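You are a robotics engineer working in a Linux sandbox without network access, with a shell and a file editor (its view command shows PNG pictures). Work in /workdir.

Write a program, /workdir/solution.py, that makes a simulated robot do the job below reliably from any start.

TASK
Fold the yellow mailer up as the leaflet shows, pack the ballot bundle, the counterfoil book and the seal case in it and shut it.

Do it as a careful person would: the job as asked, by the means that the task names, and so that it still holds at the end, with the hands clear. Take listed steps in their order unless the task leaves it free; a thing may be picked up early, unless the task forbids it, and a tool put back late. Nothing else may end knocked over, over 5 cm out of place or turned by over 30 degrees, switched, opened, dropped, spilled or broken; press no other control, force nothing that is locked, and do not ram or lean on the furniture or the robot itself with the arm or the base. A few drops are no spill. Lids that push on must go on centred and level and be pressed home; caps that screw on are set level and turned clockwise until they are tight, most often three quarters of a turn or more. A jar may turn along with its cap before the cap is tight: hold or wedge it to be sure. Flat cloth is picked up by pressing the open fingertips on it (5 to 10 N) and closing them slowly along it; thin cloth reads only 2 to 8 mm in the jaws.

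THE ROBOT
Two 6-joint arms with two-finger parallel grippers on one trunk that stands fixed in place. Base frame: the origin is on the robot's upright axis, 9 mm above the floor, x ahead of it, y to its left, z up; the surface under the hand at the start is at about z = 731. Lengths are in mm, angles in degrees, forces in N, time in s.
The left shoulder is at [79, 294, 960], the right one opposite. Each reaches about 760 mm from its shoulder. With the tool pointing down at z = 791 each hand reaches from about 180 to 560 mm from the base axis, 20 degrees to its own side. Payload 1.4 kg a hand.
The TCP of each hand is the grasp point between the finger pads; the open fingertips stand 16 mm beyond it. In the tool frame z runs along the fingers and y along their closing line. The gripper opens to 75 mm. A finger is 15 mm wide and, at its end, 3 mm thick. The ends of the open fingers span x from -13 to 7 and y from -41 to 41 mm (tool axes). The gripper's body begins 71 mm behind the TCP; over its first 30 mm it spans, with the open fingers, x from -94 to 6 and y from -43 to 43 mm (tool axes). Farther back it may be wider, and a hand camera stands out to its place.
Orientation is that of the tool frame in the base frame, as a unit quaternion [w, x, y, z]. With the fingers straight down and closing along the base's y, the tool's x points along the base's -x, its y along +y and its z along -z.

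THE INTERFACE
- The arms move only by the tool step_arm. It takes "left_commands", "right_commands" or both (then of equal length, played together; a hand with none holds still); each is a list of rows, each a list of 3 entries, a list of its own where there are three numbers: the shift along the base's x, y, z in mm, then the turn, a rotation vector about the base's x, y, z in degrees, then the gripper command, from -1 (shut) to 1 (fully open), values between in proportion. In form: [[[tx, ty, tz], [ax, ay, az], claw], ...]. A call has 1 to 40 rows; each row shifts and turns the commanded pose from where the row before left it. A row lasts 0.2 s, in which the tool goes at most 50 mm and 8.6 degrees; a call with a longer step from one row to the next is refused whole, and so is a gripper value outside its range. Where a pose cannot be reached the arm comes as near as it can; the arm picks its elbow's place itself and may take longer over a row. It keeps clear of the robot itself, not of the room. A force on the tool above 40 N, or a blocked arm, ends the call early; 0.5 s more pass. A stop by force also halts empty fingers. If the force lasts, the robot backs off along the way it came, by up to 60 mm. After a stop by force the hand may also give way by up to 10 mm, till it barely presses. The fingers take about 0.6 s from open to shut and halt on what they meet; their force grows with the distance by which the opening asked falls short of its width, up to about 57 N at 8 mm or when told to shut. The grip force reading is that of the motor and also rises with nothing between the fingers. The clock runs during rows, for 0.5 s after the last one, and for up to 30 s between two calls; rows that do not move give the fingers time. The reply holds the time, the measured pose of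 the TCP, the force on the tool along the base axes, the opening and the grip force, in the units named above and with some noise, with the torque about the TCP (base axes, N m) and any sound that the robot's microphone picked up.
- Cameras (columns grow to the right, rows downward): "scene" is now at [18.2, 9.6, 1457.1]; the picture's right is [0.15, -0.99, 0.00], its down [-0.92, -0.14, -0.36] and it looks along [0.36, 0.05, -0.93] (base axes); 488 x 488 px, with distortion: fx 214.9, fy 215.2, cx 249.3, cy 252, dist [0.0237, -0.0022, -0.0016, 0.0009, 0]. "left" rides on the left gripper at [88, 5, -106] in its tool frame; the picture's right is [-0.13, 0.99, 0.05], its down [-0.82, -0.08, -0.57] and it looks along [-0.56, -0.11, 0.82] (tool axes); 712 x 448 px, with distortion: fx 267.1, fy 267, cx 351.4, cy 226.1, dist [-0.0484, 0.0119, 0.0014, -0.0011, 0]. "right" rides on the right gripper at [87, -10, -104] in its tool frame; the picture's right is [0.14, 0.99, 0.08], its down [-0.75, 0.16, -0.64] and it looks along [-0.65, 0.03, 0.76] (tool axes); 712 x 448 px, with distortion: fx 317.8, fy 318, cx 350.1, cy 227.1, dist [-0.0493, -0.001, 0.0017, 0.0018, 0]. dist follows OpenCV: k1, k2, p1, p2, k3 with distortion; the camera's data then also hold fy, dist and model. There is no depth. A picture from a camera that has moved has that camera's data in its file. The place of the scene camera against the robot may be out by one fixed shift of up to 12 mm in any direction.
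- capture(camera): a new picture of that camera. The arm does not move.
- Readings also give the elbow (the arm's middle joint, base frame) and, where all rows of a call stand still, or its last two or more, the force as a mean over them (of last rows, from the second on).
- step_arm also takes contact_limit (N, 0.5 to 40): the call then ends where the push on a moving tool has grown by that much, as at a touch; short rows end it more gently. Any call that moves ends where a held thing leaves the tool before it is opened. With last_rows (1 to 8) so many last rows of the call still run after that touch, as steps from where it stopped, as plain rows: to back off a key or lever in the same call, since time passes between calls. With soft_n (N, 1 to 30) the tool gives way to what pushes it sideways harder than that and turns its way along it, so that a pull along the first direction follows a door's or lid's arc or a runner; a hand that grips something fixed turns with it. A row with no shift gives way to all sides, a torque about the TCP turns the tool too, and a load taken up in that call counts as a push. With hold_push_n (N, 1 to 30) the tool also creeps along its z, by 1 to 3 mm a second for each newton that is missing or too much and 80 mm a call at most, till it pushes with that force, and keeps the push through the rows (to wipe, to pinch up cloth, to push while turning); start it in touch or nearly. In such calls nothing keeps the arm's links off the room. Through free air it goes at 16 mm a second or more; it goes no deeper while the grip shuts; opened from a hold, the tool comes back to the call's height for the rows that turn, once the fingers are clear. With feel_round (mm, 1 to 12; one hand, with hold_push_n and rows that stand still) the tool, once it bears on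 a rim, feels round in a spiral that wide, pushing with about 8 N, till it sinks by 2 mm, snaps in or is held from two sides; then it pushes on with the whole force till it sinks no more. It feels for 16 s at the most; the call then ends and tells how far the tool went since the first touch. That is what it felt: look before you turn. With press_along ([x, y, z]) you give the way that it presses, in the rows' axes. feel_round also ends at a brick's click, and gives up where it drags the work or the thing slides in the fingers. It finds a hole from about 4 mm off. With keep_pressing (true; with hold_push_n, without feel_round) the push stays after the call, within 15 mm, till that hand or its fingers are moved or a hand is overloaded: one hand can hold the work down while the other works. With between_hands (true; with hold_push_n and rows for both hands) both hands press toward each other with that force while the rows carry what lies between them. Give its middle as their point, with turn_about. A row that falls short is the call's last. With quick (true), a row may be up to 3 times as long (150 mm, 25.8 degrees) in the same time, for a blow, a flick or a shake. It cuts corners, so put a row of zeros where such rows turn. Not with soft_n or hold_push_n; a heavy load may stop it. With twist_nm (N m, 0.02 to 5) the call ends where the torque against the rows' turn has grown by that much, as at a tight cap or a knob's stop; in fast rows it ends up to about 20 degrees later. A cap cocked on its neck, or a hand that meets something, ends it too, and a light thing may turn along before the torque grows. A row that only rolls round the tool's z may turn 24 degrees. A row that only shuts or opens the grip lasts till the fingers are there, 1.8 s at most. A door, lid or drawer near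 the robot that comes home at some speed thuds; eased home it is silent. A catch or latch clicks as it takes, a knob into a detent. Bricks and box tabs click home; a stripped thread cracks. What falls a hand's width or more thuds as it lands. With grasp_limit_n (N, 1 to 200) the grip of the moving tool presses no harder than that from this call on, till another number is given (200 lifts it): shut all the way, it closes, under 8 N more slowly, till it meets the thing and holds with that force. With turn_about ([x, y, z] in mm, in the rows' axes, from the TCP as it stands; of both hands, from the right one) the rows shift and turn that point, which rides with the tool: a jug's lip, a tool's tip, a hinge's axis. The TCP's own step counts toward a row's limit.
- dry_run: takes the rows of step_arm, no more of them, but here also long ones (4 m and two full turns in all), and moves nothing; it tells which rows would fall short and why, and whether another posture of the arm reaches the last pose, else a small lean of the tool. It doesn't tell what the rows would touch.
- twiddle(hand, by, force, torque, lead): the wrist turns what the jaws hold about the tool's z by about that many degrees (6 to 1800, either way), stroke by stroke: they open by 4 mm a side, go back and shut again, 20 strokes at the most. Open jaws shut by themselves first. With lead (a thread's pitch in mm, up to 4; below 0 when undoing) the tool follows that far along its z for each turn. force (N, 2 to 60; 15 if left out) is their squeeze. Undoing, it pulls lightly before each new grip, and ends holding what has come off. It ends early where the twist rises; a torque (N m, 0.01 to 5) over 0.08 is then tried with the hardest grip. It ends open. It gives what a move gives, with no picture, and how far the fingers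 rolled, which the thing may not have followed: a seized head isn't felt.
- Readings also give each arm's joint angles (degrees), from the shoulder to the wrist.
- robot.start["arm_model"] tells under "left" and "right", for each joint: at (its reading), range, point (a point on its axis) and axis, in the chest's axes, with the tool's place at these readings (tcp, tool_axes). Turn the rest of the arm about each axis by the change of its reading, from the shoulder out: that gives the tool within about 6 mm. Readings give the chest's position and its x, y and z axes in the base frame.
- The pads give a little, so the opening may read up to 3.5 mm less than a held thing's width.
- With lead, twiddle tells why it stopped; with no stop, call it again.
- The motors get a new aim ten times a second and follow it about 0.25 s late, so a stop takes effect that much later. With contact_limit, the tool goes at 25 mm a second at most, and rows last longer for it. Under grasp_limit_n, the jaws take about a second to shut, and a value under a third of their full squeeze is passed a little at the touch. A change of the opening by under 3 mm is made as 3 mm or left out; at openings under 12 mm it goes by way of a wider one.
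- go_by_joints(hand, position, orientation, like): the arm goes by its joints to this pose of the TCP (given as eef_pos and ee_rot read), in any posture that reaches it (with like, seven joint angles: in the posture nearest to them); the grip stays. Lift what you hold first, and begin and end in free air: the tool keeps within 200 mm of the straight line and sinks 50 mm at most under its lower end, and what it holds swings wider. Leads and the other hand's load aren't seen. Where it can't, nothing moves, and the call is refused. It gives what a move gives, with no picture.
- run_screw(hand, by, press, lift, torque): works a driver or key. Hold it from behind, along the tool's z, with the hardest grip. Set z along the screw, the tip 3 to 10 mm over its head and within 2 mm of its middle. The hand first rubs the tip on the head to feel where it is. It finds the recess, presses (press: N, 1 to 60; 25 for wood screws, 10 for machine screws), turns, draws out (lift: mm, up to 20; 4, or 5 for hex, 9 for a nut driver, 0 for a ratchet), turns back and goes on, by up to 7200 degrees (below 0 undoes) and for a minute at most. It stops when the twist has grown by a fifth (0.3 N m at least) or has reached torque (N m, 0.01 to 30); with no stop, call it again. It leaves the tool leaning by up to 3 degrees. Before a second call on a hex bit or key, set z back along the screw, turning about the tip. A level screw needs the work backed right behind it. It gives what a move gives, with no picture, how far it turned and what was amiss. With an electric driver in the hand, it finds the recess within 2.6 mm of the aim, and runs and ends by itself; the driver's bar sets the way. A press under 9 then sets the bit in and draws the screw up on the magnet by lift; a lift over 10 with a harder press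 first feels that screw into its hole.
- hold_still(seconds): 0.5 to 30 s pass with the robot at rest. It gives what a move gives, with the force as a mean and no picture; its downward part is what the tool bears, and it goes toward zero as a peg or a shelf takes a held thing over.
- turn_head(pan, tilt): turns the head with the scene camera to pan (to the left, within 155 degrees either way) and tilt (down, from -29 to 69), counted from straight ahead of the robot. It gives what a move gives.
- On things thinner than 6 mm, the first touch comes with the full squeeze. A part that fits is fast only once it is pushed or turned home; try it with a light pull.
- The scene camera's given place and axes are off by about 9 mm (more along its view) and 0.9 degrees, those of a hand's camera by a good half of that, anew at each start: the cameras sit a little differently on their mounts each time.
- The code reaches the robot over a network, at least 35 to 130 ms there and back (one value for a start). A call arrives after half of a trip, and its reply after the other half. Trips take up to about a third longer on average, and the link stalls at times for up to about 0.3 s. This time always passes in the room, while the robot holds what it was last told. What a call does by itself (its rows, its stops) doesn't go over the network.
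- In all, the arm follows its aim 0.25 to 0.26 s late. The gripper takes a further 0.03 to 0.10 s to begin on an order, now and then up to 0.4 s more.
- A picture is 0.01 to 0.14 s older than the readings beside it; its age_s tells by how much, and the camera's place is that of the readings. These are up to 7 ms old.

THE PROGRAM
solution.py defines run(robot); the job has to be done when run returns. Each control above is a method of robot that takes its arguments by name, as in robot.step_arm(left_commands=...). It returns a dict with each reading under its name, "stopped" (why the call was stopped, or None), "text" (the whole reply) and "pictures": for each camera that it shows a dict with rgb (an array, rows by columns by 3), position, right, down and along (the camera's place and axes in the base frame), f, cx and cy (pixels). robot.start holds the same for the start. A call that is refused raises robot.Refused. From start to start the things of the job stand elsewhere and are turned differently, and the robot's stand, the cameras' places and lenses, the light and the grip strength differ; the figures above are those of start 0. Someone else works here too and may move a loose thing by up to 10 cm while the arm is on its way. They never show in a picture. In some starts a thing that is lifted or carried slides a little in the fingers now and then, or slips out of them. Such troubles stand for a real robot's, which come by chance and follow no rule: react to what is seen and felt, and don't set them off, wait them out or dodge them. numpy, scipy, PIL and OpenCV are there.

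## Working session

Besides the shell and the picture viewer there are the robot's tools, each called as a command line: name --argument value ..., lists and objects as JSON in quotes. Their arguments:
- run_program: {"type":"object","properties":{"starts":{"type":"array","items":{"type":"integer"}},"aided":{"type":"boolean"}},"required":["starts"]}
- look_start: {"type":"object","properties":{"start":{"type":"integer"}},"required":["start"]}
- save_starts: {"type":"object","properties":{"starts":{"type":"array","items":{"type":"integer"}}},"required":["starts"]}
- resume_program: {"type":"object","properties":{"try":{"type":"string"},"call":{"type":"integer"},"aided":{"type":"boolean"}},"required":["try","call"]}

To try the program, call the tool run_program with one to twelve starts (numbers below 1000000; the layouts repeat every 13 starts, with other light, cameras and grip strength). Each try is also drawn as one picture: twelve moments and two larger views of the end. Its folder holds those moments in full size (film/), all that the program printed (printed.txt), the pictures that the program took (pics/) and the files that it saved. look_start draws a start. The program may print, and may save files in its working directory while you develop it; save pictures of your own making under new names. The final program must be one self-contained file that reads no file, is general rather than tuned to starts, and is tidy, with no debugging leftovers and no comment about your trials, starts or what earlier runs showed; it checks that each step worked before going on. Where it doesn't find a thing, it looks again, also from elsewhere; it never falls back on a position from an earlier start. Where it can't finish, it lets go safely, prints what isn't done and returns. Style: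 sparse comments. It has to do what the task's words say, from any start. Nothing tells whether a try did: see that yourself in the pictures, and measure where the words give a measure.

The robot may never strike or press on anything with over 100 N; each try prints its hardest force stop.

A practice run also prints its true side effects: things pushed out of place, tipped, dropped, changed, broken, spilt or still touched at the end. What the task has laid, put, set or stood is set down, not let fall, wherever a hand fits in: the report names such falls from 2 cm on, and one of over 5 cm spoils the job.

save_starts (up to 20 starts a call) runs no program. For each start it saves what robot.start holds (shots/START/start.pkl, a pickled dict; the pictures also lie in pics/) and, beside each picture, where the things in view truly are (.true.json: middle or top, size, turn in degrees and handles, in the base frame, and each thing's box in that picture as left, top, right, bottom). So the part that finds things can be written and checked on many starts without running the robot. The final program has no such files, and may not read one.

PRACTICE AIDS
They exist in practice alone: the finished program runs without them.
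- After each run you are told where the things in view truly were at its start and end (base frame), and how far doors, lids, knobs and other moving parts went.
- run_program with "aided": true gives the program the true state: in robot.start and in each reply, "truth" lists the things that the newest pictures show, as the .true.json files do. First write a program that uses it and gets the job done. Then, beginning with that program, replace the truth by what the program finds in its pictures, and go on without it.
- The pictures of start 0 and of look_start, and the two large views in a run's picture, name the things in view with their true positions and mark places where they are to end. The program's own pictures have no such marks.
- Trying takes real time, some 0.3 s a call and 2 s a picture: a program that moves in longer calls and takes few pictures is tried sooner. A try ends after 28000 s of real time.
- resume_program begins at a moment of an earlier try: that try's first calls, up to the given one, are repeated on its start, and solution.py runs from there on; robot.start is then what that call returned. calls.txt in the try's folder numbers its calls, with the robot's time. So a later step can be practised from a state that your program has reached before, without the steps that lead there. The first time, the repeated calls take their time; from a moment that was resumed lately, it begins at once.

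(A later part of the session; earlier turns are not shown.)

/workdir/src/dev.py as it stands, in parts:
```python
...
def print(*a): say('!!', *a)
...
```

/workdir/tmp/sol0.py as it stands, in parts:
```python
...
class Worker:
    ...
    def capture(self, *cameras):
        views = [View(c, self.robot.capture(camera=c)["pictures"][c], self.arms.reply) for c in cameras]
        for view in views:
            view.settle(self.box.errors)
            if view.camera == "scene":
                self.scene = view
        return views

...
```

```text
truly, parts that move: yellow mailer right back ear turns from 90 (shut) to 0 (open) degrees: 0 at the start, -29.1 to 165.5 on the way, 89.6 at the end; yellow mailer right lid wing turns from 90 (shut) to 0 (open) degrees: 0 at the start, 0 to 168.3 on the way, 94.1 at the end; yellow mailer right wall top turns from 90 (shut) to 0 (open) degrees: 0 at the start, -0.3 to 94.1 on the way, 89.7 at the end; yellow mailer right outer wall turns from 90 (shut) to 0 (open) degrees: -0 at the start, -0 to 90.3 on the way, 89.6 at the end; yellow mailer right inner wall turns from 90 (shut) to 0 (open) degrees: 0 at the start, 0 to 109.4 on the way, 89.8 at the end; yellow mailer right front ear turns from 90 (shut) to 0 (open) degrees: -0 at the start, -73.8 to 172 on the way, 89.6 at the end; yellow mailer front wall turns from 90 (shut) to 0 (open) degrees: 0 at the start, 0 to 160.2 on the way, 89.3 at the end; yellow mailer back wall turns from 90 (shut) to 0 (open) degrees: -0 at the start, -0.9 to 149.3 on the way, 91 at the end

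start 402: the program ran to its end; ended at 1104 s after 565 calls; force stops 0; side effects: none; picture: runs/112_start402/film.png
truly, at the start (base frame, mm): yellow mailer middle [477.0, 59.0, 735.0], turned -179.0 degrees; ballot bundle middle [525.0, -356.0, 742.0], turned -140.0 degrees; yellow mailer inside top [477.0, 55.0, 737.0], turned -179.0 degrees; counterfoil book middle [527.0, 286.0, 742.0], turned 53.0 degrees; seal case middle [451.0, 454.0, 742.0], turned -140.0 degrees; yellow mailer right back ear middle [343.0, -44.0, 735.0], turned to 0.0 degrees (shut 90.0, open 0.0); yellow mailer right lid wing middle [355.0, -147.0, 735.0], turned to 0.0 degrees (shut 90.0, open 0.0); yellow mailer right outer wall middle [332.0, 58.0, 735.0], turned to -0.0 degrees (shut 90.0, open 0.0); yellow mailer right wall top middle [292.0, 57.0, 735.0], turned to 0.0 degrees (shut 90.0, open 0.0); yellow mailer right front ear middle [341.0, 160.0, 735.0], turned to -0.0 degrees (shut 90.0, open 0.0); yellow mailer lid middle [479.0, -145.0, 735.0], turned to 0.0 degrees (shut 90.0, open 0.0); yellow mailer right inner wall middle [253.0, 57.0, 735.0], turned to 0.0 degrees (shut 90.0, open 0.0); yellow mailer back wall middle [478.0, -44.0, 735.0], turned to -0.0 degrees (shut 90.0, open 0.0); yellow mailer tuck flap middle [481.0, -243.0, 735.0], turned to -0.0 degrees (shut 90.0, open 0.0); yellow mailer front wall middle [476.0, 162.0, 735.0], turned to 0.0 degrees (shut 90.0, open 0.0); yellow mailer left lid wing middle [604.0, -144.0, 735.0], turned to 0.0 degrees (shut 90.0, open 0.0)
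truly, at the end (base frame, mm): yellow mailer middle [410.0, 0.0, 735.0], turned -85.0 degrees; yellow mailer left wall top middle [402.0, 105.0, 808.0], turned to 89.2 degrees (shut 90.0, open 0.0); yellow mailer right wall top middle [418.0, -104.0, 808.0], turned to 89.9 degrees (shut 90.0, open 0.0); yellow mailer right front ear middle [382.0, -107.0, 771.0], turned to 89.6 degrees (shut 90.0, open 0.0); yellow mailer left outer wall middle [402.0, 109.0, 772.0], turned to 89.6 degrees (shut 90.0, open 0.0); yellow mailer right outer wall middle [419.0, -108.0, 772.0], turned to 89.6 degrees (shut 90.0, open 0.0); yellow mailer left inner wall middle [402.0, 102.0, 772.0], turned to 90.2 degrees (shut 90.0, open 0.0); yellow mailer left lid wing middle [403.0, 96.0, 778.0], turned to 93.4 degrees (shut 90.0, open 0.0); yellow mailer right inner wall middle [418.0, -101.0, 772.0], turned to 89.6 degrees (shut 90.0, open 0.0); yellow mailer right lid wing middle [418.0, -94.0, 778.0], turned to 94.3 degrees (shut 90.0, open 0.0); yellow mailer front wall middle [343.0, -5.0, 771.0], turned to 89.3 degrees (shut 90.0, open 0.0); yellow mailer tuck flap middle [346.0, -5.0, 770.0], turned to 88.7 degrees (shut 90.0, open 0.0); yellow mailer lid middle [410.0, 1.0, 806.0], turned to 91.0 degrees (shut 90.0, open 0.0)
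truly, parts that move: yellow mailer right back ear turns from 90 (shut) to 0 (open) degrees: 0 at the start, -30.9 to 167.4 on the way, 89.6 at the end; yellow mailer right lid wing turns from 90 (shut) to 0 (open) degrees: 0 at the start, 0 to 166 on the way, 94.3 at the end; yellow mailer right outer wall turns from 90 (shut) to 0 (open) degrees: -0 at the start, -0 to 90.3 on the way, 89.6 at the end; yellow mailer right wall top turns from 90 (shut) to 0 (open) degrees: 0 at the start, -0.3 to 97.5 on the way, 89.9 at the end; yellow mailer right front ear turns from 90 (shut) to 0 (open) degrees: -0 at the start, -73.1 to 172 on the way, 89.6 at the end; yellow mailer lid turns from 90 (shut) to 0 (open) degrees: 0 at the start, -14.2 to 91 on the way, 91 at the end; yellow mailer right inner wall turns from 90 (shut) to 0 (open) degrees: 0 at the start, 0 to 110.5 on the way, 89.6 at the end; yellow mailer back wall turns from 90 (shut) to 0 (open) degrees: -0 at the start, -1 to 149.8 on the way, 91 at the end
pack the seal case: the seal case is not in the hand

start 403: the program ran to its end; ended at 995 s after 493 calls; force stops 0; side effects: none; picture: runs/112_start403/film.png
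truly, at the start (base frame, mm): yellow mailer middle [376.0, -17.0, 740.0], turned -98.0 degrees; ballot bundle middle [529.0, 334.0, 746.0], turned 98.0 degrees; yellow mailer inside top [380.0, -18.0, 741.0], turned -98.0 degrees; counterfoil book middle [549.0, -268.0, 746.0], turned 46.0 degrees; seal case middle [283.0, 393.0, 746.0], turned 85.0 degrees; yellow mailer left inner wall middle [406.0, 205.0, 740.0], turned to 0.0 degrees (shut 90.0, open 0.0); yellow mailer left wall top middle [401.0, 166.0, 740.0], turned to 0.0 degrees (shut 90.0, open 0.0); yellow mailer front wall middle [275.0, -4.0, 740.0], turned to 0.0 degrees (shut 90.0, open 0.0); yellow mailer left outer wall middle [396.0, 126.0, 740.0], turned to 0.0 degrees (shut 90.0, open 0.0); yellow mailer right front ear middle [258.0, -138.0, 740.0], turned to -0.0 degrees (shut 90.0, open 0.0); yellow mailer left front ear middle [294.0, 130.0, 740.0], turned to -0.0 degrees (shut 90.0, open 0.0); yellow mailer right outer wall middle [357.0, -161.0, 740.0], turned to -0.0 degrees (shut 90.0, open 0.0); yellow mailer right wall top middle [352.0, -201.0, 740.0], turned to 0.0 degrees (shut 90.0, open 0.0); yellow mailer left back ear middle [495.0, 103.0, 740.0], turned to 0.0 degrees (shut 90.0, open 0.0); yellow mailer right inner wall middle [347.0, -240.0, 740.0], turned to 0.0 degrees (shut 90.0, open 0.0); yellow mailer right back ear middle [459.0, -165.0, 740.0], turned to -0.0 degrees (shut 90.0, open 0.0)
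truly, at the end (base frame, mm): yellow mailer middle [417.0, -1.0, 740.0], turned -85.0 degrees; yellow mailer left wall top middle [407.0, 104.0, 813.0], turned to 88.4 degrees (shut 90.0, open 0.0); yellow mailer right wall top middle [427.0, -106.0, 813.0], turned to 90.2 degrees (shut 90.0, open 0.0); yellow mailer right front ear middle [390.0, -109.0, 775.0], turned to 89.6 degrees (shut 90.0, open 0.0); yellow mailer left front ear middle [370.0, 100.0, 775.0], turned to 89.6 degrees (shut 90.0, open 0.0); yellow mailer left outer wall middle [406.0, 107.0, 776.0], turned to 89.6 degrees (shut 90.0, open 0.0); yellow mailer left inner wall middle [407.0, 100.0, 777.0], turned to 91.1 degrees (shut 90.0, open 0.0); yellow mailer right outer wall middle [427.0, -109.0, 776.0], turned to 89.6 degrees (shut 90.0, open 0.0); yellow mailer left lid wing middle [408.0, 94.0, 783.0], turned to 93.0 degrees (shut 90.0, open 0.0); yellow mailer right inner wall middle [426.0, -102.0, 777.0], turned to 89.2 degrees (shut 90.0, open 0.0); yellow mailer right lid wing middle [426.0, -96.0, 783.0], turned to 92.6 degrees (shut 90.0, open 0.0); yellow mailer front wall middle [350.0, -7.0, 776.0], turned to 89.3 degrees (shut 90.0, open 0.0); yellow mailer tuck flap middle [353.0, -7.0, 775.0], turned to 88.7 degrees (shut 90.0, open 0.0); yellow mailer lid middle [417.0, -1.0, 810.0], turned to 91.0 degrees (shut 90.0, open 0.0); yellow mailer back wall middle [482.0, 5.0, 776.0], turned to 91.0 degrees (shut 90.0, open 0.0); leaflet middle [750.0, -361.0, 871.0], turned -90.0 degrees
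truly, parts that move: yellow mailer left inner wall turns from 90 (shut) to 0 (open) degrees: 0 at the start, 0 to 111.6 on the way, 91.1 at the end; yellow mailer left wall top turns from 90 (shut) to 0 (open) degrees: 0 at the start, -0.1 to 92 on the way, 88.4 at the end; yellow mailer front wall turns from 90 (shut) to 0 (open) degrees: 0 at the start, 0 to 159.4 on the way, 89.3 at the end; yellow mailer left outer wall turns from 90 (shut) to 0 (open) degrees: 0 at the start, 0 to 90.4 on the way, 89.6 at the end; yellow mailer right front ear turns from 90 (shut) to 0 (open) degrees: -0 at the start, -71.3 to 171.9 on the way, 89.6 at the end; yellow mailer left front ear turns from 90 (shut) to 0 (open) degrees: -0 at the start, -71.3 to 172 on the way, 89.6 at the end; yellow mailer right outer wall turns from 90 (shut) to 0 (open) degrees: -0 at the start, -0 to 90.3 on the way, 89.6 at the end; yellow mailer right wall top turns from 90 (shut) to 0 (open) degrees: 0 at the start, -0.3 to 95.7 on the way, 90.2 at the end
put the ballot bundle aside: the ballot bundle is not in the hand
latch the right wall: the tabs do not click

start 404: the program ran to its end; ended at 960 s after 461 calls; force stops 0; side effects: none; picture: runs/112_start404/film.png
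truly, at the start (base frame, mm): yellow mailer middle [393.0, -127.0, 732.0], turned -87.0 degrees; ballot bundle middle [598.0, 215.0, 738.0], turned 31.0 degrees; yellow mailer inside top [397.0, -127.0, 733.0], turned -87.0 degrees; counterfoil book middle [619.0, 84.0, 738.0], turned -165.0 degrees; seal case middle [498.0, -422.0, 738.0], turned -43.0 degrees; yellow mailer front wall middle [290.0, -132.0, 732.0], turned to 0.0 degrees (shut 90.0, open 0.0); yellow mailer right front ear middle [298.0, -267.0, 732.0], turned to -0.0 degrees (shut 90.0, open 0.0); yellow mailer right outer wall middle [400.0, -272.0, 732.0], turned to -0.0 degrees (shut 90.0, open 0.0); yellow mailer left front ear middle [285.0, 3.0, 732.0], turned to -0.0 degrees (shut 90.0, open 0.0); yellow mailer right wall top middle [402.0, -312.0, 732.0], turned to 0.0 degrees (shut 90.0, open 0.0); yellow mailer right inner wall middle [404.0, -351.0, 732.0], turned to 0.0 degrees (shut 90.0, open 0.0); yellow mailer back wall middle [496.0, -122.0, 732.0], turned to -0.0 degrees (shut 90.0, open 0.0); yellow mailer left outer wall middle [386.0, 18.0, 732.0], turned to 0.0 degrees (shut 90.0, open 0.0); yellow mailer right back ear middle [501.0, -257.0, 732.0], turned to 0.0 degrees (shut 90.0, open 0.0); yellow mailer left wall top middle [384.0, 58.0, 732.0], turned to 0.0 degrees (shut 90.0, open 0.0); yellow mailer left back ear middle [488.0, 13.0, 732.0], turned to 0.0 degrees (shut 90.0, open 0.0)
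truly, at the end (base frame, mm): yellow mailer middle [412.0, -5.0, 732.0], turned -86.0 degrees; yellow mailer right wall top middle [419.0, -110.0, 805.0], turned to 90.8 degrees (shut 90.0, open 0.0); yellow mailer left wall top middle [404.0, 99.0, 805.0], turned to 88.8 degrees (shut 90.0, open 0.0); yellow mailer right front ear middle [383.0, -113.0, 768.0], turned to 89.6 degrees (shut 90.0, open 0.0); yellow mailer right outer wall middle [420.0, -114.0, 769.0], turned to 89.6 degrees (shut 90.0, open 0.0); yellow mailer left front ear middle [368.0, 97.0, 768.0], turned to 89.6 degrees (shut 90.0, open 0.0); yellow mailer left outer wall middle [404.0, 103.0, 769.0], turned to 89.6 degrees (shut 90.0, open 0.0); yellow mailer right inner wall middle [419.0, -107.0, 769.0], turned to 88.7 degrees (shut 90.0, open 0.0); yellow mailer right lid wing middle [419.0, -101.0, 775.0], turned to 92.4 degrees (shut 90.0, open 0.0); yellow mailer left inner wall middle [405.0, 96.0, 769.0], turned to 90.6 degrees (shut 90.0, open 0.0); yellow mailer left lid wing middle [406.0, 90.0, 775.0], turned to 93.4 degrees (shut 90.0, open 0.0); yellow mailer lid middle [412.0, -5.0, 803.0], turned to 91.0 degrees (shut 90.0, open 0.0); yellow mailer front wall middle [345.0, -10.0, 768.0], turned to 89.3 degrees (shut 90.0, open 0.0); yellow mailer tuck flap middle [348.0, -10.0, 767.0], turned to 88.7 degrees (shut 90.0, open 0.0); yellow mailer back wall middle [478.0, -1.0, 769.0], turned to 91.0 degrees (shut 90.0, open 0.0)
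truly, parts that move: yellow mailer front wall turns from 90 (shut) to 0 (open) degrees: 0 at the start, 0 to 159.8 on the way, 89.3 at the end; yellow mailer right front ear turns from 90 (shut) to 0 (open) degrees: -0 at the start, -72.5 to 172 on the way, 89.6 at the end; yellow mailer right outer wall turns from 90 (shut) to 0 (open) degrees: -0 at the start, -0.5 to 90.3 on the way, 89.6 at the end; yellow mailer left front ear turns from 90 (shut) to 0 (open) degrees: -0 at the start, -72.5 to 172 on the way, 89.6 at the end; yellow mailer right wall top turns from 90 (shut) to 0 (open) degrees: 0 at the start, -0.3 to 93.3 on the way, 90.8 at the end; yellow mailer right inner wall turns from 90 (shut) to 0 (open) degrees: 0 at the start, 0 to 108.2 on the way, 88.7 at the end; yellow mailer back wall turns from 90 (shut) to 0 (open) degrees: -0 at the start, -0.9 to 149.5 on the way, 91 at the end; yellow mailer left outer wall turns from 90 (shut) to 0 (open) degrees: 0 at the start, 0 to 90.4 on the way, 89.6 at the end

start 405: the program ran to its end; ended at 943 s after 491 calls; force stops 0; side effects: none; picture: runs/112_start405/film.png
truly, at the start (base frame, mm): yellow mailer middle [405.0, 147.0, 741.0], turned -83.0 degrees; ballot bundle middle [606.0, 421.0, 747.0], turned 79.0 degrees; yellow mailer inside top [409.0, 148.0, 742.0], turned -83.0 degrees; counterfoil book middle [472.0, -287.0, 747.0], turned -18.0 degrees; seal case middle [417.0, 557.0, 747.0], turned -45.0 degrees; yellow mailer left inner wall middle [379.0, 370.0, 741.0], turned to 0.0 degrees (shut 90.0, open 0.0); yellow mailer right front ear middle [319.0, 2.0, 741.0], turned to -0.0 degrees (shut 90.0, open 0.0); yellow mailer left wall top middle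 [384.0, 331.0, 741.0], turned to 0.0 degrees (shut 90.0, open 0.0); yellow mailer left outer wall middle [388.0, 291.0, 741.0], turned to 0.0 degrees (shut 90.0, open 0.0); yellow mailer front wall middle [303.0, 136.0, 741.0], turned to 0.0 degrees (shut 90.0, open 0.0); yellow mailer left front ear middle [288.0, 270.0, 741.0], turned to -0.0 degrees (shut 90.0, open 0.0); yellow mailer right outer wall middle [422.0, 3.0, 741.0], turned to -0.0 degrees (shut 90.0, open 0.0); yellow mailer left back ear middle [490.0, 293.0, 741.0], turned to 0.0 degrees (shut 90.0, open 0.0); yellow mailer right wall top middle [426.0, -36.0, 741.0], turned to 0.0 degrees (shut 90.0, open 0.0); yellow mailer right inner wall middle [431.0, -75.0, 741.0], turned to 0.0 degrees (shut 90.0, open 0.0); yellow mailer left lid wing middle [594.0, 295.0, 741.0], turned to 0.0 degrees (shut 90.0, open 0.0)
truly, at the end (base frame, mm): yellow mailer middle [404.0, -3.0, 741.0], turned -85.0 degrees; ballot bundle middle [407.0, 58.0, 750.0], turned -3.0 degrees; yellow mailer inside top [408.0, -3.0, 742.0], turned -85.0 degrees; counterfoil book middle [420.0, -61.0, 750.0], turned 10.0 degrees; seal case middle [405.0, -7.0, 750.0], turned 3.0 degrees; yellow mailer right wall top middle [412.0, -108.0, 814.0], turned to 89.6 degrees (shut 90.0, open 0.0); yellow mailer left wall top middle [395.0, 102.0, 814.0], turned to 90.6 degrees (shut 90.0, open 0.0); yellow mailer right lid wing middle [406.0, -99.0, 801.0], turned to 92.3 degrees (shut 90.0, open 0.0); yellow mailer right outer wall middle [412.0, -111.0, 777.0], turned to 89.6 degrees (shut 90.0, open 0.0); yellow mailer left lid wing middle [391.0, 92.0, 801.0], turned to 92.6 degrees (shut 90.0, open 0.0); yellow mailer left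 front ear middle [359.0, 99.0, 776.0], turned to 89.6 degrees (shut 90.0, open 0.0); yellow mailer left outer wall middle [395.0, 105.0, 777.0], turned to 89.6 degrees (shut 90.0, open 0.0); yellow mailer tuck flap middle [341.0, -8.0, 810.0], turned to 100.7 degrees (shut 90.0, open 0.0); yellow mailer lid middle [405.0, -3.0, 828.0], turned to 76.0 degrees (shut 90.0, open 0.0); yellow mailer front wall middle [337.0, -9.0, 777.0], turned to 89.7 degrees (shut 90.0, open 0.0)
truly, parts that move: yellow mailer left inner wall turns from 90 (shut) to 0 (open) degrees: 0 at the start, 0 to 109.8 on the way, 88.9 at the end; yellow mailer right front ear turns from 90 (shut) to 0 (open) degrees: -0 at the start, -73.1 to 172 on the way, 89.6 at the end; yellow mailer left wall top turns from 90 (shut) to 0 (open) degrees: 0 at the start, -0.1 to 92.1 on the way, 90.6 at the end; yellow mailer left outer wall turns from 90 (shut) to 0 (open) degrees: 0 at the start, 0 to 90.4 on the way, 89.6 at the end; yellow mailer front wall turns from 90 (shut) to 0 (open) degrees: 0 at the start, 0 to 160 on the way, 89.7 at the end; yellow mailer left front ear turns from 90 (shut) to 0 (open) degrees: -0 at the start, -73.1 to 172 on the way, 89.6 at the end; yellow mailer right outer wall turns from 90 (shut) to 0 (open) degrees: -0 at the start, -0 to 90.3 on the way, 89.6 at the end; yellow mailer left back ear turns from 90 (shut) to 0 (open) degrees: 0 at the start, -30.4 to 158 on the way, 90 at the end
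shut the lid: the lid has sprung half open
shut the lid: the lid has sprung half open
shut the lid: the lid has sprung half open
Stopped: could not shut the lid. Not done: shut the lid

start 406: the program ran to its end; ended at 975 s after 476 calls; force stops 0; side effects: none; picture: runs/112_start406/film.png
truly, at the start (base frame, mm): yellow mailer middle [409.0, -86.0, 744.0], turned -80.0 degrees; ballot bundle middle [350.0, 406.0, 750.0], turned 54.0 degrees; yellow mailer inside top [413.0, -85.0, 745.0], turned -80.0 degrees; counterfoil book middle [287.0, -505.0, 750.0], turned 94.0 degrees; seal case middle [588.0, 281.0, 750.0], turned 7.0 degrees; yellow mailer left inner wall middle [371.0, 135.0, 744.0], turned to 0.0 degrees (shut 90.0, open 0.0); yellow mailer left wall top middle [377.0, 96.0, 744.0], turned to 0.0 degrees (shut 90.0, open 0.0); yellow mailer left front ear middle [286.0, 30.0, 744.0], turned to -0.0 degrees (shut 90.0, open 0.0); yellow mailer left outer wall middle [384.0, 57.0, 744.0], turned to 0.0 degrees (shut 90.0, open 0.0); yellow mailer front wall middle [308.0, -103.0, 744.0], turned to 0.0 degrees (shut 90.0, open 0.0); yellow mailer right front ear middle [332.0, -236.0, 744.0], turned to -0.0 degrees (shut 90.0, open 0.0); yellow mailer left back ear middle [486.0, 65.0, 744.0], turned to 0.0 degrees (shut 90.0, open 0.0); yellow mailer right outer wall middle [433.0, -229.0, 744.0], turned to -0.0 degrees (shut 90.0, open 0.0); yellow mailer right wall top middle [440.0, -268.0, 744.0], turned to 0.0 degrees (shut 90.0, open 0.0); yellow mailer back wall middle [511.0, -68.0, 744.0], turned to -0.0 degrees (shut 90.0, open 0.0); yellow mailer right inner wall middle [447.0, -307.0, 744.0], turned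 to 0.0 degrees (shut 90.0, open 0.0)
truly, at the end (base frame, mm): yellow mailer middle [401.0, 2.0, 744.0], turned -86.0 degrees; yellow mailer left wall top middle [394.0, 107.0, 817.0], turned to 89.9 degrees (shut 90.0, open 0.0); yellow mailer right wall top middle [408.0, -103.0, 817.0], turned to 91.2 degrees (shut 90.0, open 0.0); yellow mailer right front ear middle [372.0, -105.0, 779.0], turned to 89.6 degrees (shut 90.0, open 0.0); yellow mailer left front ear middle [357.0, 105.0, 779.0], turned to 89.6 degrees (shut 90.0, open 0.0); yellow mailer left outer wall middle [393.0, 111.0, 781.0], turned to 89.6 degrees (shut 90.0, open 0.0); yellow mailer right outer wall middle [409.0, -106.0, 781.0], turned to 89.6 degrees (shut 90.0, open 0.0); yellow mailer right inner wall middle [408.0, -99.0, 781.0], turned to 88.3 degrees (shut 90.0, open 0.0); yellow mailer left inner wall middle [394.0, 104.0, 781.0], turned to 89.5 degrees (shut 90.0, open 0.0); yellow mailer right lid wing middle [408.0, -93.0, 787.0], turned to 93.0 degrees (shut 90.0, open 0.0); yellow mailer left lid wing middle [395.0, 98.0, 787.0], turned to 93.5 degrees (shut 90.0, open 0.0); yellow mailer front wall middle [334.0, -2.0, 780.0], turned to 89.3 degrees (shut 90.0, open 0.0); yellow mailer tuck flap middle [337.0, -2.0, 779.0], turned to 88.7 degrees (shut 90.0, open 0.0); yellow mailer lid middle [401.0, 2.0, 814.0], turned to 91.0 degrees (shut 90.0, open 0.0); yellow mailer back wall middle [467.0, 7.0, 780.0], turned to 91.0 degrees (shut 90.0, open 0.0); leaflet middle [760.0, -412.0, 875.0], turned -97.0 degrees
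truly, parts that move: yellow mailer left inner wall turns from 90 (shut) to 0 (open) degrees: 0 at the start, 0 to 111.6 on the way, 89.5 at the end; yellow mailer left wall top turns from 90 (shut) to 0 (open) degrees: 0 at the start, -0.1 to 92.5 on the way, 89.9 at the end; yellow mailer left front ear turns from 90 (shut) to 0 (open) degrees: -0 at the start, -71.2 to 172 on the way, 89.6 at the end; yellow mailer left outer wall turns from 90 (shut) to 0 (open) degrees: 0 at the start, 0 to 90.4 on the way, 89.6 at the end; yellow mailer front wall turns from 90 (shut) to 0 (open) degrees: 0 at the start, 0 to 159.3 on the way, 89.3 at the end; yellow mailer right front ear turns from 90 (shut) to 0 (open) degrees: -0 at the start, -71.2 to 172 on the way, 89.6 at the end; yellow mailer left back ear turns from 90 (shut) to 0 (open) degrees: 0 at the start, -30 to 154.6 on the way, 89.6 at the end; yellow mailer right outer wall turns from 90 (shut) to 0 (open) degrees: -0 at the start, -0 to 90.3 on the way, 89.6 at the end
put the seal case aside: the seal case is not in the hand

start 407: the program ran to its end; ended at 902 s after 469 calls; force stops 0; side effects: none; picture: runs/112_start407/film.png
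truly, at the start (base frame, mm): yellow mailer middle [328.0, 6.0, 750.0], turned -83.0 degrees; ballot bundle middle [310.0, 371.0, 757.0], turned 10.0 degrees; yellow mailer inside top [332.0, 6.0, 752.0], turned -83.0 degrees; counterfoil book middle [461.0, -371.0, 757.0], turned 94.0 degrees; seal case middle [419.0, 287.0, 757.0], turned 99.0 degrees; yellow mailer left inner wall middle [302.0, 228.0, 750.0], turned to 0.0 degrees (shut 90.0, open 0.0); yellow mailer left wall top middle [306.0, 189.0, 750.0], turned to 0.0 degrees (shut 90.0, open 0.0); yellow mailer left back ear middle [413.0, 152.0, 750.0], turned to 0.0 degrees (shut 90.0, open 0.0); yellow mailer left outer wall middle [311.0, 150.0, 750.0], turned to 0.0 degrees (shut 90.0, open 0.0); yellow mailer front wall middle [226.0, -6.0, 750.0], turned to 0.0 degrees (shut 90.0, open 0.0); yellow mailer right front ear middle [243.0, -140.0, 750.0], turned to -0.0 degrees (shut 90.0, open 0.0); yellow mailer right outer wall middle [345.0, -138.0, 750.0], turned to -0.0 degrees (shut 90.0, open 0.0); yellow mailer left lid wing middle [517.0, 154.0, 750.0], turned to 0.0 degrees (shut 90.0, open 0.0); yellow mailer left front ear middle [211.0, 128.0, 750.0], turned to -0.0 degrees (shut 90.0, open 0.0); yellow mailer right wall top middle [350.0, -178.0, 750.0], turned to 0.0 degrees (shut 90.0, open 0.0); yellow mailer right inner wall middle [355.0, -217.0, 750.0], turned to 0.0 degrees (shut 90.0, open 0.0)
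truly, at the end (base frame, mm): yellow mailer middle [407.0, -2.0, 750.0], turned -86.0 degrees; yellow mailer left wall top middle [400.0, 103.0, 823.0], turned to 90.2 degrees (shut 90.0, open 0.0); yellow mailer right wall top middle [414.0, -107.0, 823.0], turned to 90.0 degrees (shut 90.0, open 0.0); yellow mailer left front ear middle [364.0, 100.0, 786.0], turned to 89.6 degrees (shut 90.0, open 0.0); yellow mailer right outer wall middle [414.0, -110.0, 787.0], turned to 89.6 degrees (shut 90.0, open 0.0); yellow mailer left outer wall middle [400.0, 106.0, 787.0], turned to 89.6 degrees (shut 90.0, open 0.0); yellow mailer right inner wall middle [413.0, -103.0, 787.0], turned to 89.4 degrees (shut 90.0, open 0.0); yellow mailer left inner wall middle [401.0, 99.0, 787.0], turned to 89.2 degrees (shut 90.0, open 0.0); yellow mailer right lid wing middle [413.0, -97.0, 793.0], turned to 94.3 degrees (shut 90.0, open 0.0); yellow mailer left lid wing middle [402.0, 93.0, 793.0], turned to 93.4 degrees (shut 90.0, open 0.0); yellow mailer front wall middle [340.0, -6.0, 786.0], turned to 89.3 degrees (shut 90.0, open 0.0); yellow mailer tuck flap middle [343.0, -6.0, 785.0], turned to 88.7 degrees (shut 90.0, open 0.0); yellow mailer lid middle [407.0, -2.0, 821.0], turned to 91.0 degrees (shut 90.0, open 0.0); yellow mailer back wall middle [473.0, 2.0, 787.0], turned to 91.0 degrees (shut 90.0, open 0.0); leaflet middle [758.0, -297.0, 881.0], turned -82.0 degrees
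truly, parts that move: yellow mailer left inner wall turns from 90 (shut) to 0 (open) degrees: 0 at the start, 0 to 111.3 on the way, 89.2 at the end; yellow mailer left wall top turns from 90 (shut) to 0 (open) degrees: 0 at the start, -0.1 to 92.4 on the way, 90.2 at the end; yellow mailer left back ear turns from 90 (shut) to 0 (open) degrees: 0 at the start, -29 to 159.7 on the way, 89.6 at the end; yellow mailer left outer wall turns from 90 (shut) to 0 (open) degrees: 0 at the start, 0 to 90.4 on the way, 89.6 at the end; yellow mailer front wall turns from 90 (shut) to 0 (open) degrees: 0 at the start, 0 to 160.1 on the way, 89.3 at the end; yellow mailer right front ear turns from 90 (shut) to 0 (open) degrees: -0 at the start, -73.5 to 172 on the way, 89.6 at the end; yellow mailer right outer wall turns from 90 (shut) to 0 (open) degrees: -0 at the start, -0 to 90.3 on the way, 89.6 at the end; yellow mailer left lid wing turns from 90 (shut) to 0 (open) degrees: 0 at the start, 0 to 170.3 on the way, 93.4 at the end
pack the seal case: the seal case is not in the hand

start 409: the program ran to its end; ended at 876 s after 448 calls; force stops 0; side effects: none; picture: runs/112_start409/film.png
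truly, at the start (base frame, mm): yellow mailer middle [305.0, -95.0, 740.0], turned -77.0 degrees; ballot bundle middle [440.0, 167.0, 747.0], turned -73.0 degrees; yellow mailer inside top [309.0, -94.0, 742.0], turned -77.0 degrees; counterfoil book middle [233.0, 263.0, 747.0], turned -50.0 degrees; seal case middle [394.0, -409.0, 747.0], turned -104.0 degrees; yellow mailer left outer wall middle [273.0, 47.0, 740.0], turned to 0.0 degrees (shut 90.0, open 0.0); yellow mailer left wall top middle [264.0, 85.0, 740.0], turned to 0.0 degrees (shut 90.0, open 0.0); yellow mailer left inner wall middle [256.0, 124.0, 740.0], turned to 0.0 degrees (shut 90.0, open 0.0); yellow mailer left front ear middle [176.0, 14.0, 740.0], turned to -0.0 degrees (shut 90.0, open 0.0); yellow mailer left back ear middle [374.0, 59.0, 740.0], turned to 0.0 degrees (shut 90.0, open 0.0); yellow mailer right outer wall middle [337.0, -236.0, 740.0], turned to -0.0 degrees (shut 90.0, open 0.0); yellow mailer front wall middle [205.0, -117.0, 740.0], turned to 0.0 degrees (shut 90.0, open 0.0); yellow mailer right front ear middle [236.0, -249.0, 740.0], turned to -0.0 degrees (shut 90.0, open 0.0); yellow mailer right wall top middle [346.0, -275.0, 740.0], turned to 0.0 degrees (shut 90.0, open 0.0); yellow mailer back wall middle [406.0, -72.0, 740.0], turned to -0.0 degrees (shut 90.0, open 0.0); yellow mailer right back ear middle [434.0, -204.0, 740.0], turned to 0.0 degrees (shut 90.0, open 0.0)
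truly, at the end (base frame, mm): yellow mailer middle [413.0, 3.0, 740.0], turned -87.0 degrees; yellow mailer left wall top middle [407.0, 108.0, 813.0], turned to 89.6 degrees (shut 90.0, open 0.0); yellow mailer right wall top middle [419.0, -102.0, 813.0], turned to 89.7 degrees (shut 90.0, open 0.0); yellow mailer right front ear middle [383.0, -104.0, 776.0], turned to 89.6 degrees (shut 90.0, open 0.0); yellow mailer left front ear middle [370.0, 106.0, 776.0], turned to 89.6 degrees (shut 90.0, open 0.0); yellow mailer left outer wall middle [407.0, 112.0, 777.0], turned to 89.6 degrees (shut 90.0, open 0.0); yellow mailer right outer wall middle [420.0, -105.0, 777.0], turned to 89.6 degrees (shut 90.0, open 0.0); yellow mailer left inner wall middle [407.0, 105.0, 777.0], turned to 89.9 degrees (shut 90.0, open 0.0); yellow mailer left lid wing middle [408.0, 99.0, 783.0], turned to 93.1 degrees (shut 90.0, open 0.0); yellow mailer right inner wall middle [419.0, -98.0, 777.0], turned to 89.8 degrees (shut 90.0, open 0.0); yellow mailer right lid wing middle [419.0, -92.0, 783.0], turned to 93.3 degrees (shut 90.0, open 0.0); yellow mailer front wall middle [346.0, -1.0, 776.0], turned to 89.3 degrees (shut 90.0, open 0.0); yellow mailer lid middle [413.0, 3.0, 811.0], turned to 91.0 degrees (shut 90.0, open 0.0); yellow mailer tuck flap middle [349.0, 0.0, 775.0], turned to 88.7 degrees (shut 90.0, open 0.0); yellow mailer back wall middle [479.0, 7.0, 777.0], turned to 91.0 degrees (shut 90.0, open 0.0); leaflet middle [701.0, -457.0, 871.0], turned -92.0 degrees
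truly, parts that move: yellow mailer left outer wall turns from 90 (shut) to 0 (open) degrees: 0 at the start, 0 to 90.4 on the way, 89.6 at the end; yellow mailer left wall top turns from 90 (shut) to 0 (open) degrees: 0 at the start, -0.1 to 92.1 on the way, 89.6 at the end; yellow mailer left inner wall turns from 90 (shut) to 0 (open) degrees: 0 at the start, 0 to 116.7 on the way, 89.9 at the end; yellow mailer left front ear turns from 90 (shut) to 0 (open) degrees: -0 at the start, -73 to 171.5 on the way, 89.6 at the end; yellow mailer left back ear turns from 90 (shut) to 0 (open) degrees: 0 at the start, -28.2 to 153.5 on the way, 89.6 at the end; yellow mailer right outer wall turns from 90 (shut) to 0 (open) degrees: -0 at the start, -0 to 90.3 on the way, 89.6 at the end; yellow mailer front wall turns from 90 (shut) to 0 (open) degrees: 0 at the start, 0 to 159.9 on the way, 89.3 at the end; yellow mailer right front ear turns from 90 (shut) to 0 (open) degrees: -0 at the start, -73 to 172 on the way, 89.6 at the end

start 410: the program ran to its end; ended at 933 s after 452 calls; force stops 0; side effects: none; picture: runs/112_start410/film.png
truly, at the start (base frame, mm): yellow mailer middle [408.0, 133.0, 751.0], turned -112.0 degrees; ballot bundle middle [374.0, -290.0, 758.0], turned 0.0 degrees; yellow mailer inside top [411.0, 131.0, 753.0], turned -112.0 degrees; counterfoil book middle [297.0, 485.0, 758.0], turned 135.0 degrees; seal case middle [449.0, 475.0, 758.0], turned -91.0 degrees; yellow mailer right front ear middle [262.0, 46.0, 751.0], turned to -0.0 degrees (shut 90.0, open 0.0); yellow mailer right wall top middle [338.0, -38.0, 751.0], turned to 0.0 degrees (shut 90.0, open 0.0); yellow mailer right outer wall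 middle [353.0, -1.0, 751.0], turned to -0.0 degrees (shut 90.0, open 0.0); yellow mailer right inner wall middle [323.0, -75.0, 751.0], turned to 0.0 degrees (shut 90.0, open 0.0); yellow mailer left front ear middle [365.0, 296.0, 751.0], turned to -0.0 degrees (shut 90.0, open 0.0); yellow mailer front wall middle [313.0, 172.0, 751.0], turned to 0.0 degrees (shut 90.0, open 0.0); yellow mailer right back ear middle [451.0, -31.0, 751.0], turned to 0.0 degrees (shut 90.0, open 0.0); yellow mailer left outer wall middle [463.0, 267.0, 751.0], turned to 0.0 degrees (shut 90.0, open 0.0); yellow mailer left wall top middle [478.0, 304.0, 751.0], turned to 0.0 degrees (shut 90.0, open 0.0); yellow mailer left inner wall middle [492.0, 340.0, 751.0], turned to 0.0 degrees (shut 90.0, open 0.0); yellow mailer back wall middle [503.0, 94.0, 751.0], turned to -0.0 degrees (shut 90.0, open 0.0)
truly, at the end (base frame, mm): yellow mailer middle [410.0, 1.0, 751.0], turned -87.0 degrees; yellow mailer left wall top middle [404.0, 106.0, 824.0], turned to 89.9 degrees (shut 90.0, open 0.0); yellow mailer right wall top middle [416.0, -104.0, 824.0], turned to 89.2 degrees (shut 90.0, open 0.0); yellow mailer right front ear middle [380.0, -106.0, 787.0], turned to 89.6 degrees (shut 90.0, open 0.0); yellow mailer left front ear middle [367.0, 104.0, 787.0], turned to 89.6 degrees (shut 90.0, open 0.0); yellow mailer left outer wall middle [403.0, 110.0, 788.0], turned to 89.6 degrees (shut 90.0, open 0.0); yellow mailer right outer wall middle [417.0, -107.0, 788.0], turned to 89.6 degrees (shut 90.0, open 0.0); yellow mailer left inner wall middle [404.0, 103.0, 788.0], turned to 89.5 degrees (shut 90.0, open 0.0); yellow mailer right inner wall middle [416.0, -100.0, 788.0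], turned to 90.3 degrees (shut 90.0, open 0.0); yellow mailer left lid wing middle [405.0, 97.0, 794.0], turned to 93.3 degrees (shut 90.0, open 0.0); yellow mailer right lid wing middle [416.0, -93.0, 794.0], turned to 94.2 degrees (shut 90.0, open 0.0); yellow mailer front wall middle [343.0, -3.0, 787.0], turned to 89.3 degrees (shut 90.0, open 0.0); yellow mailer tuck flap middle [346.0, -2.0, 786.0], turned to 88.7 degrees (shut 90.0, open 0.0); yellow mailer lid middle [410.0, 1.0, 822.0], turned to 91.0 degrees (shut 90.0, open 0.0); yellow mailer back wall middle [476.0, 5.0, 788.0], turned to 91.0 degrees (shut 90.0, open 0.0); leaflet middle [759.0, -312.0, 882.0], turned -92.0 degrees
truly, parts that move: yellow mailer right front ear turns from 90 (shut) to 0 (open) degrees: -0 at the start, -75.1 to 172 on the way, 89.6 at the end; yellow mailer right wall top turns from 90 (shut) to 0 (open) degrees: 0 at the start, -0.3 to 95.4 on the way, 89.2 at the end; yellow mailer right outer wall turns from 90 (shut) to 0 (open) degrees: -0 at the start, -0 to 90.3 on the way, 89.6 at the end; yellow mailer right inner wall turns from 90 (shut) to 0 (open) degrees: 0 at the start, 0 to 110.3 on the way, 90.3 at the end; yellow mailer left front ear turns from 90 (shut) to 0 (open) degrees: -0 at the start, -75.1 to 171.9 on the way, 89.6 at the end; yellow mailer front wall turns from 90 (shut) to 0 (open) degrees: 0 at the start, 0 to 160.6 on the way, 89.3 at the end; yellow mailer right back ear turns from 90 (shut) to 0 (open) degrees: 0 at the start, -29.4 to 163.4 on the way, 89.6 at the end; yellow mailer left outer wall turns from 90 (shut) to 0 (open) degrees: 0 at the start, 0 to 90.4 on the way, 89.6 at the end

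start 415: the program ran to its end; ended at 1196 s after 600 calls; force stops 0; side effects: none; picture: runs/112_start415/film.png
truly, at the start (base frame, mm): yellow mailer middle [477.0, 59.0, 735.0], turned -179.0 degrees; ballot bundle middle [525.0, -356.0, 742.0], turned -140.0 degrees; yellow mailer inside top [477.0, 55.0, 737.0], turned -179.0 degrees; counterfoil book middle [527.0, 286.0, 742.0], turned 53.0 degrees; seal case middle [451.0, 454.0, 742.0], turned -140.0 degrees; yellow mailer right back ear middle [343.0, -44.0, 735.0], turned to 0.0 degrees (shut 90.0, open 0.0); yellow mailer right lid wing middle [355.0, -147.0, 735.0], turned to 0.0 degrees (shut 90.0, open 0.0); yellow mailer right front ear middle [341.0, 160.0, 735.0], turned to -0.0 degrees (shut 90.0, open 0.0); yellow mailer right outer wall middle [332.0, 58.0, 735.0], turned to -0.0 degrees (shut 90.0, open 0.0); yellow mailer right wall top middle [292.0, 57.0, 735.0], turned to 0.0 degrees (shut 90.0, open 0.0); yellow mailer right inner wall middle [253.0, 57.0, 735.0], turned to 0.0 degrees (shut 90.0, open 0.0); yellow mailer back wall middle [478.0, -44.0, 735.0], turned to -0.0 degrees (shut 90.0, open 0.0); yellow mailer lid middle [479.0, -145.0, 735.0], turned to 0.0 degrees (shut 90.0, open 0.0); yellow mailer tuck flap middle [481.0, -243.0, 735.0], turned to -0.0 degrees (shut 90.0, open 0.0); yellow mailer front wall middle [476.0, 162.0, 735.0], turned to 0.0 degrees (shut 90.0, open 0.0); yellow mailer left lid wing middle [604.0, -144.0, 735.0], turned to 0.0 degrees (shut 90.0, open 0.0)
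truly, at the end (base frame, mm): yellow mailer middle [404.0, -1.0, 735.0], turned -86.0 degrees; yellow mailer right wall top middle [411.0, -106.0, 808.0], turned to 90.8 degrees (shut 90.0, open 0.0); yellow mailer left wall top middle [397.0, 104.0, 808.0], turned to 89.5 degrees (shut 90.0, open 0.0); yellow mailer right front ear middle [375.0, -108.0, 771.0], turned to 89.6 degrees (shut 90.0, open 0.0); yellow mailer left front ear middle [361.0, 101.0, 771.0], turned to 89.6 degrees (shut 90.0, open 0.0); yellow mailer right outer wall middle [412.0, -109.0, 772.0], turned to 89.6 degrees (shut 90.0, open 0.0); yellow mailer left outer wall middle [397.0, 107.0, 772.0], turned to 89.6 degrees (shut 90.0, open 0.0); yellow mailer right inner wall middle [411.0, -102.0, 772.0], turned to 88.7 degrees (shut 90.0, open 0.0); yellow mailer right lid wing middle [411.0, -96.0, 778.0], turned to 93.2 degrees (shut 90.0, open 0.0); yellow mailer left inner wall middle [398.0, 100.0, 772.0], turned to 89.9 degrees (shut 90.0, open 0.0); yellow mailer left lid wing middle [399.0, 94.0, 778.0], turned to 93.5 degrees (shut 90.0, open 0.0); yellow mailer lid middle [405.0, -1.0, 806.0], turned to 91.0 degrees (shut 90.0, open 0.0); yellow mailer front wall middle [338.0, -5.0, 771.0], turned to 89.3 degrees (shut 90.0, open 0.0); yellow mailer tuck flap middle [341.0, -5.0, 770.0], turned to 88.7 degrees (shut 90.0, open 0.0); yellow mailer back wall middle [470.0, 3.0, 772.0], turned to 91.0 degrees (shut 90.0, open 0.0)
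truly, parts that move: yellow mailer right back ear turns from 90 (shut) to 0 (open) degrees: 0 at the start, -30 to 164.2 on the way, 89.6 at the end; yellow mailer right lid wing turns from 90 (shut) to 0 (open) degrees: 0 at the start, 0 to 169.7 on the way, 93.2 at the end; yellow mailer right front ear turns from 90 (shut) to 0 (open) degrees: -0 at the start, -71.2 to 172 on the way, 89.6 at the end; yellow mailer right outer wall turns from 90 (shut) to 0 (open) degrees: -0 at the start, -0 to 90.3 on the way, 89.6 at the end; yellow mailer right wall top turns from 90 (shut) to 0 (open) degrees: 0 at the start, -0.3 to 95.5 on the way, 90.8 at the end; yellow mailer right inner wall turns from 90 (shut) to 0 (open) degrees: 0 at the start, 0 to 107.9 on the way, 88.7 at the end; yellow mailer back wall turns from 90 (shut) to 0 (open) degrees: -0 at the start, -0.8 to 149.5 on the way, 91 at the end; yellow mailer lid turns from 90 (shut) to 0 (open) degrees: 0 at the start, -14.8 to 91 on the way, 91 at the end
put the seal case aside: the seal case is not in the hand
put the seal case aside: the seal case is not in the hand
latch the left wall: the tabs do not click
```

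View /workdir/runs/112_start405/film.png

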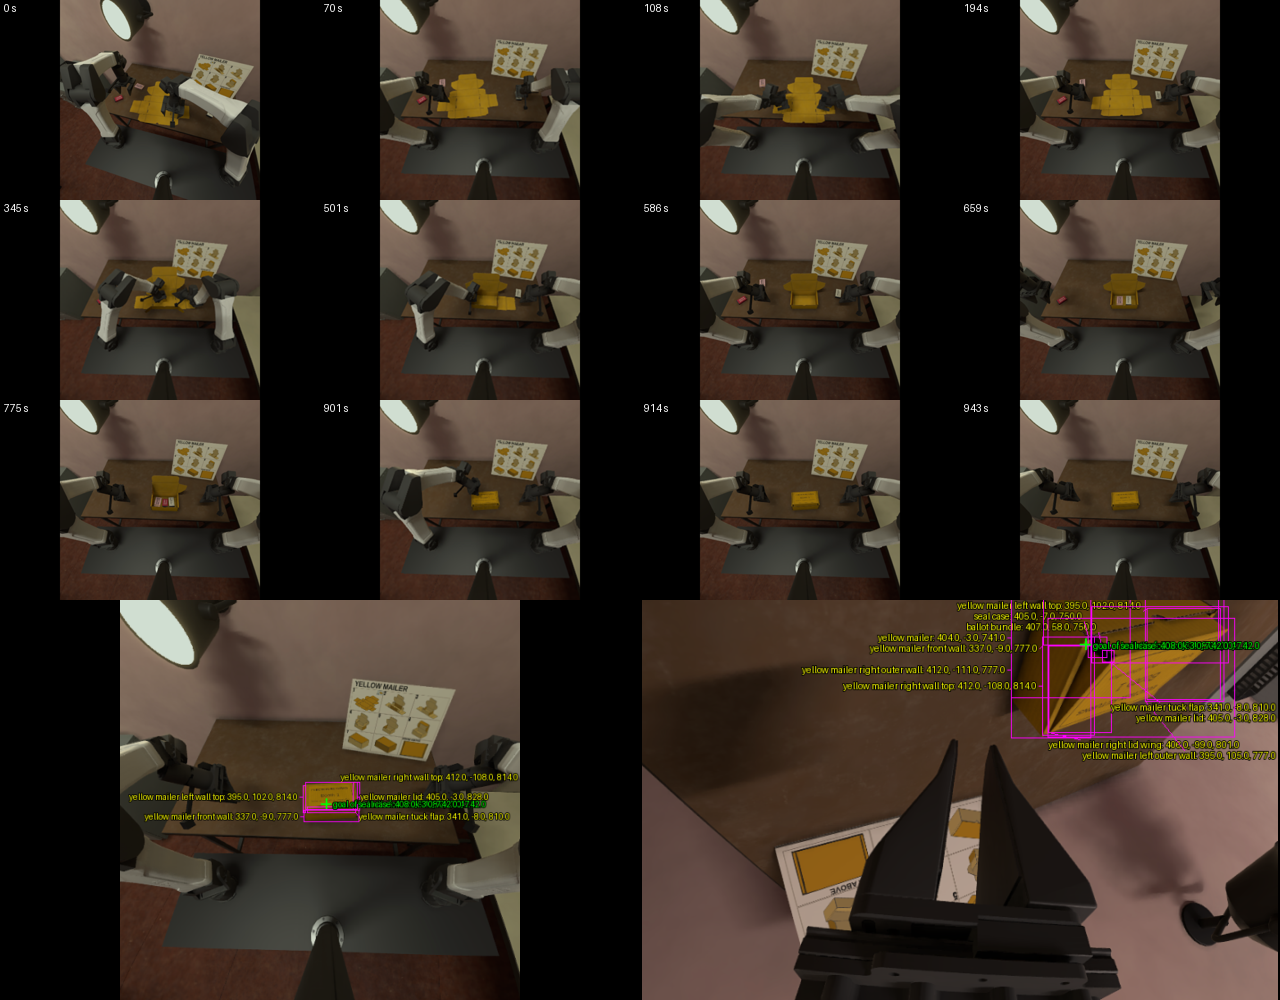

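```bash
cd /workdir && sed -n 395,460p runs/112_start405/calls.txt | awk '{printf "%s:%s:%s  ", $1,$2,substr($4,1,4)}'; echo; ls runs/112_start405/pics | grep png | tail -30 | tr '\n' ' '; ls runs/112_start405/film
```

```text
395:747.7:capt  396:752.7:step  397:760.7:step  398:762.1:step  399:768.0:step  400:774.2:step  401:775.2:step  402:775.2:capt  403:775.3:capt  404:775.3:capt  405:780.1:step  406:782.9:step  407:784.6:step  408:784.7:capt  409:784.8:capt  410:789.8:step  411:797.9:step  412:799.2:step  413:805.2:step  414:811.9:step  415:812.8:step  416:812.9:capt  417:813.0:capt  418:813.0:capt  419:817.6:step  420:820.5:step  421:822.1:step  422:822.2:capt  423:822.2:capt  424:827.6:step  425:829.5:step  426:832.9:step  427:834.5:step  428:836.9:step  429:838.4:step  430:845.2:step  431:851.6:step  432:852.5:step  433:852.6:capt  434:852.6:capt  435:852.7:capt  436:857.7:step  437:859.0:step  438:859.1:capt  439:864.2:step  440:869.5:step  441:875.1:step  442:875.1:capt  443:875.2:capt  444:880.9:step  445:884.7:step  446:886.2:step  447:888.8:step  448:893.9:step  449:896.1:step  450:897.2:step  451:900.6:step  452:903.7:step  453:903.8:capt  454:903.9:capt  455:903.9:capt  456:905.6:step  457:906.5:step  458:908.1:step  459:909.7:step  460:911.1:step  
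431_right.png 432_scene.png 439_left.png 440_right.png 441_scene.png 445_right.png 446_scene.png 453_left.png 454_right.png 455_scene.png 459_right.png 460_scene.png 470_left.png 471_right.png 472_scene.png 475_right.png 479_left.png 480_right.png 491_left.png 492_right.png 493_scene.png 501_left.png 502_right.png 503_scene.png 511_left.png 512_right.png 513_scene.png 521_left.png 522_right.png 523_scene.png 00_0s.png
01_70s.png
02_108s.png
03_194s.png
04_345s.png
05_501s.png
06_586s.png
07_659s.png
08_775s.png
09_901s.png
10_914s.png
11_943s.png
```

```bash
cd /workdir && cat > solution.py <<'E'
def run(robot):
    r = robot.start
    print({k: r[k] for k in ('left_eef_pos','left_ft_force','right_eef_pos')})
    for c in ('scene','left','right'):
        r = robot.capture(camera=c)
        print([(t['name'][-14:], t.get('now')) for t in r['truth'] if any(w in t['name'] for w in ('lid','tuck','front wall','back wall'))])
E
```

```text
(no output)
```

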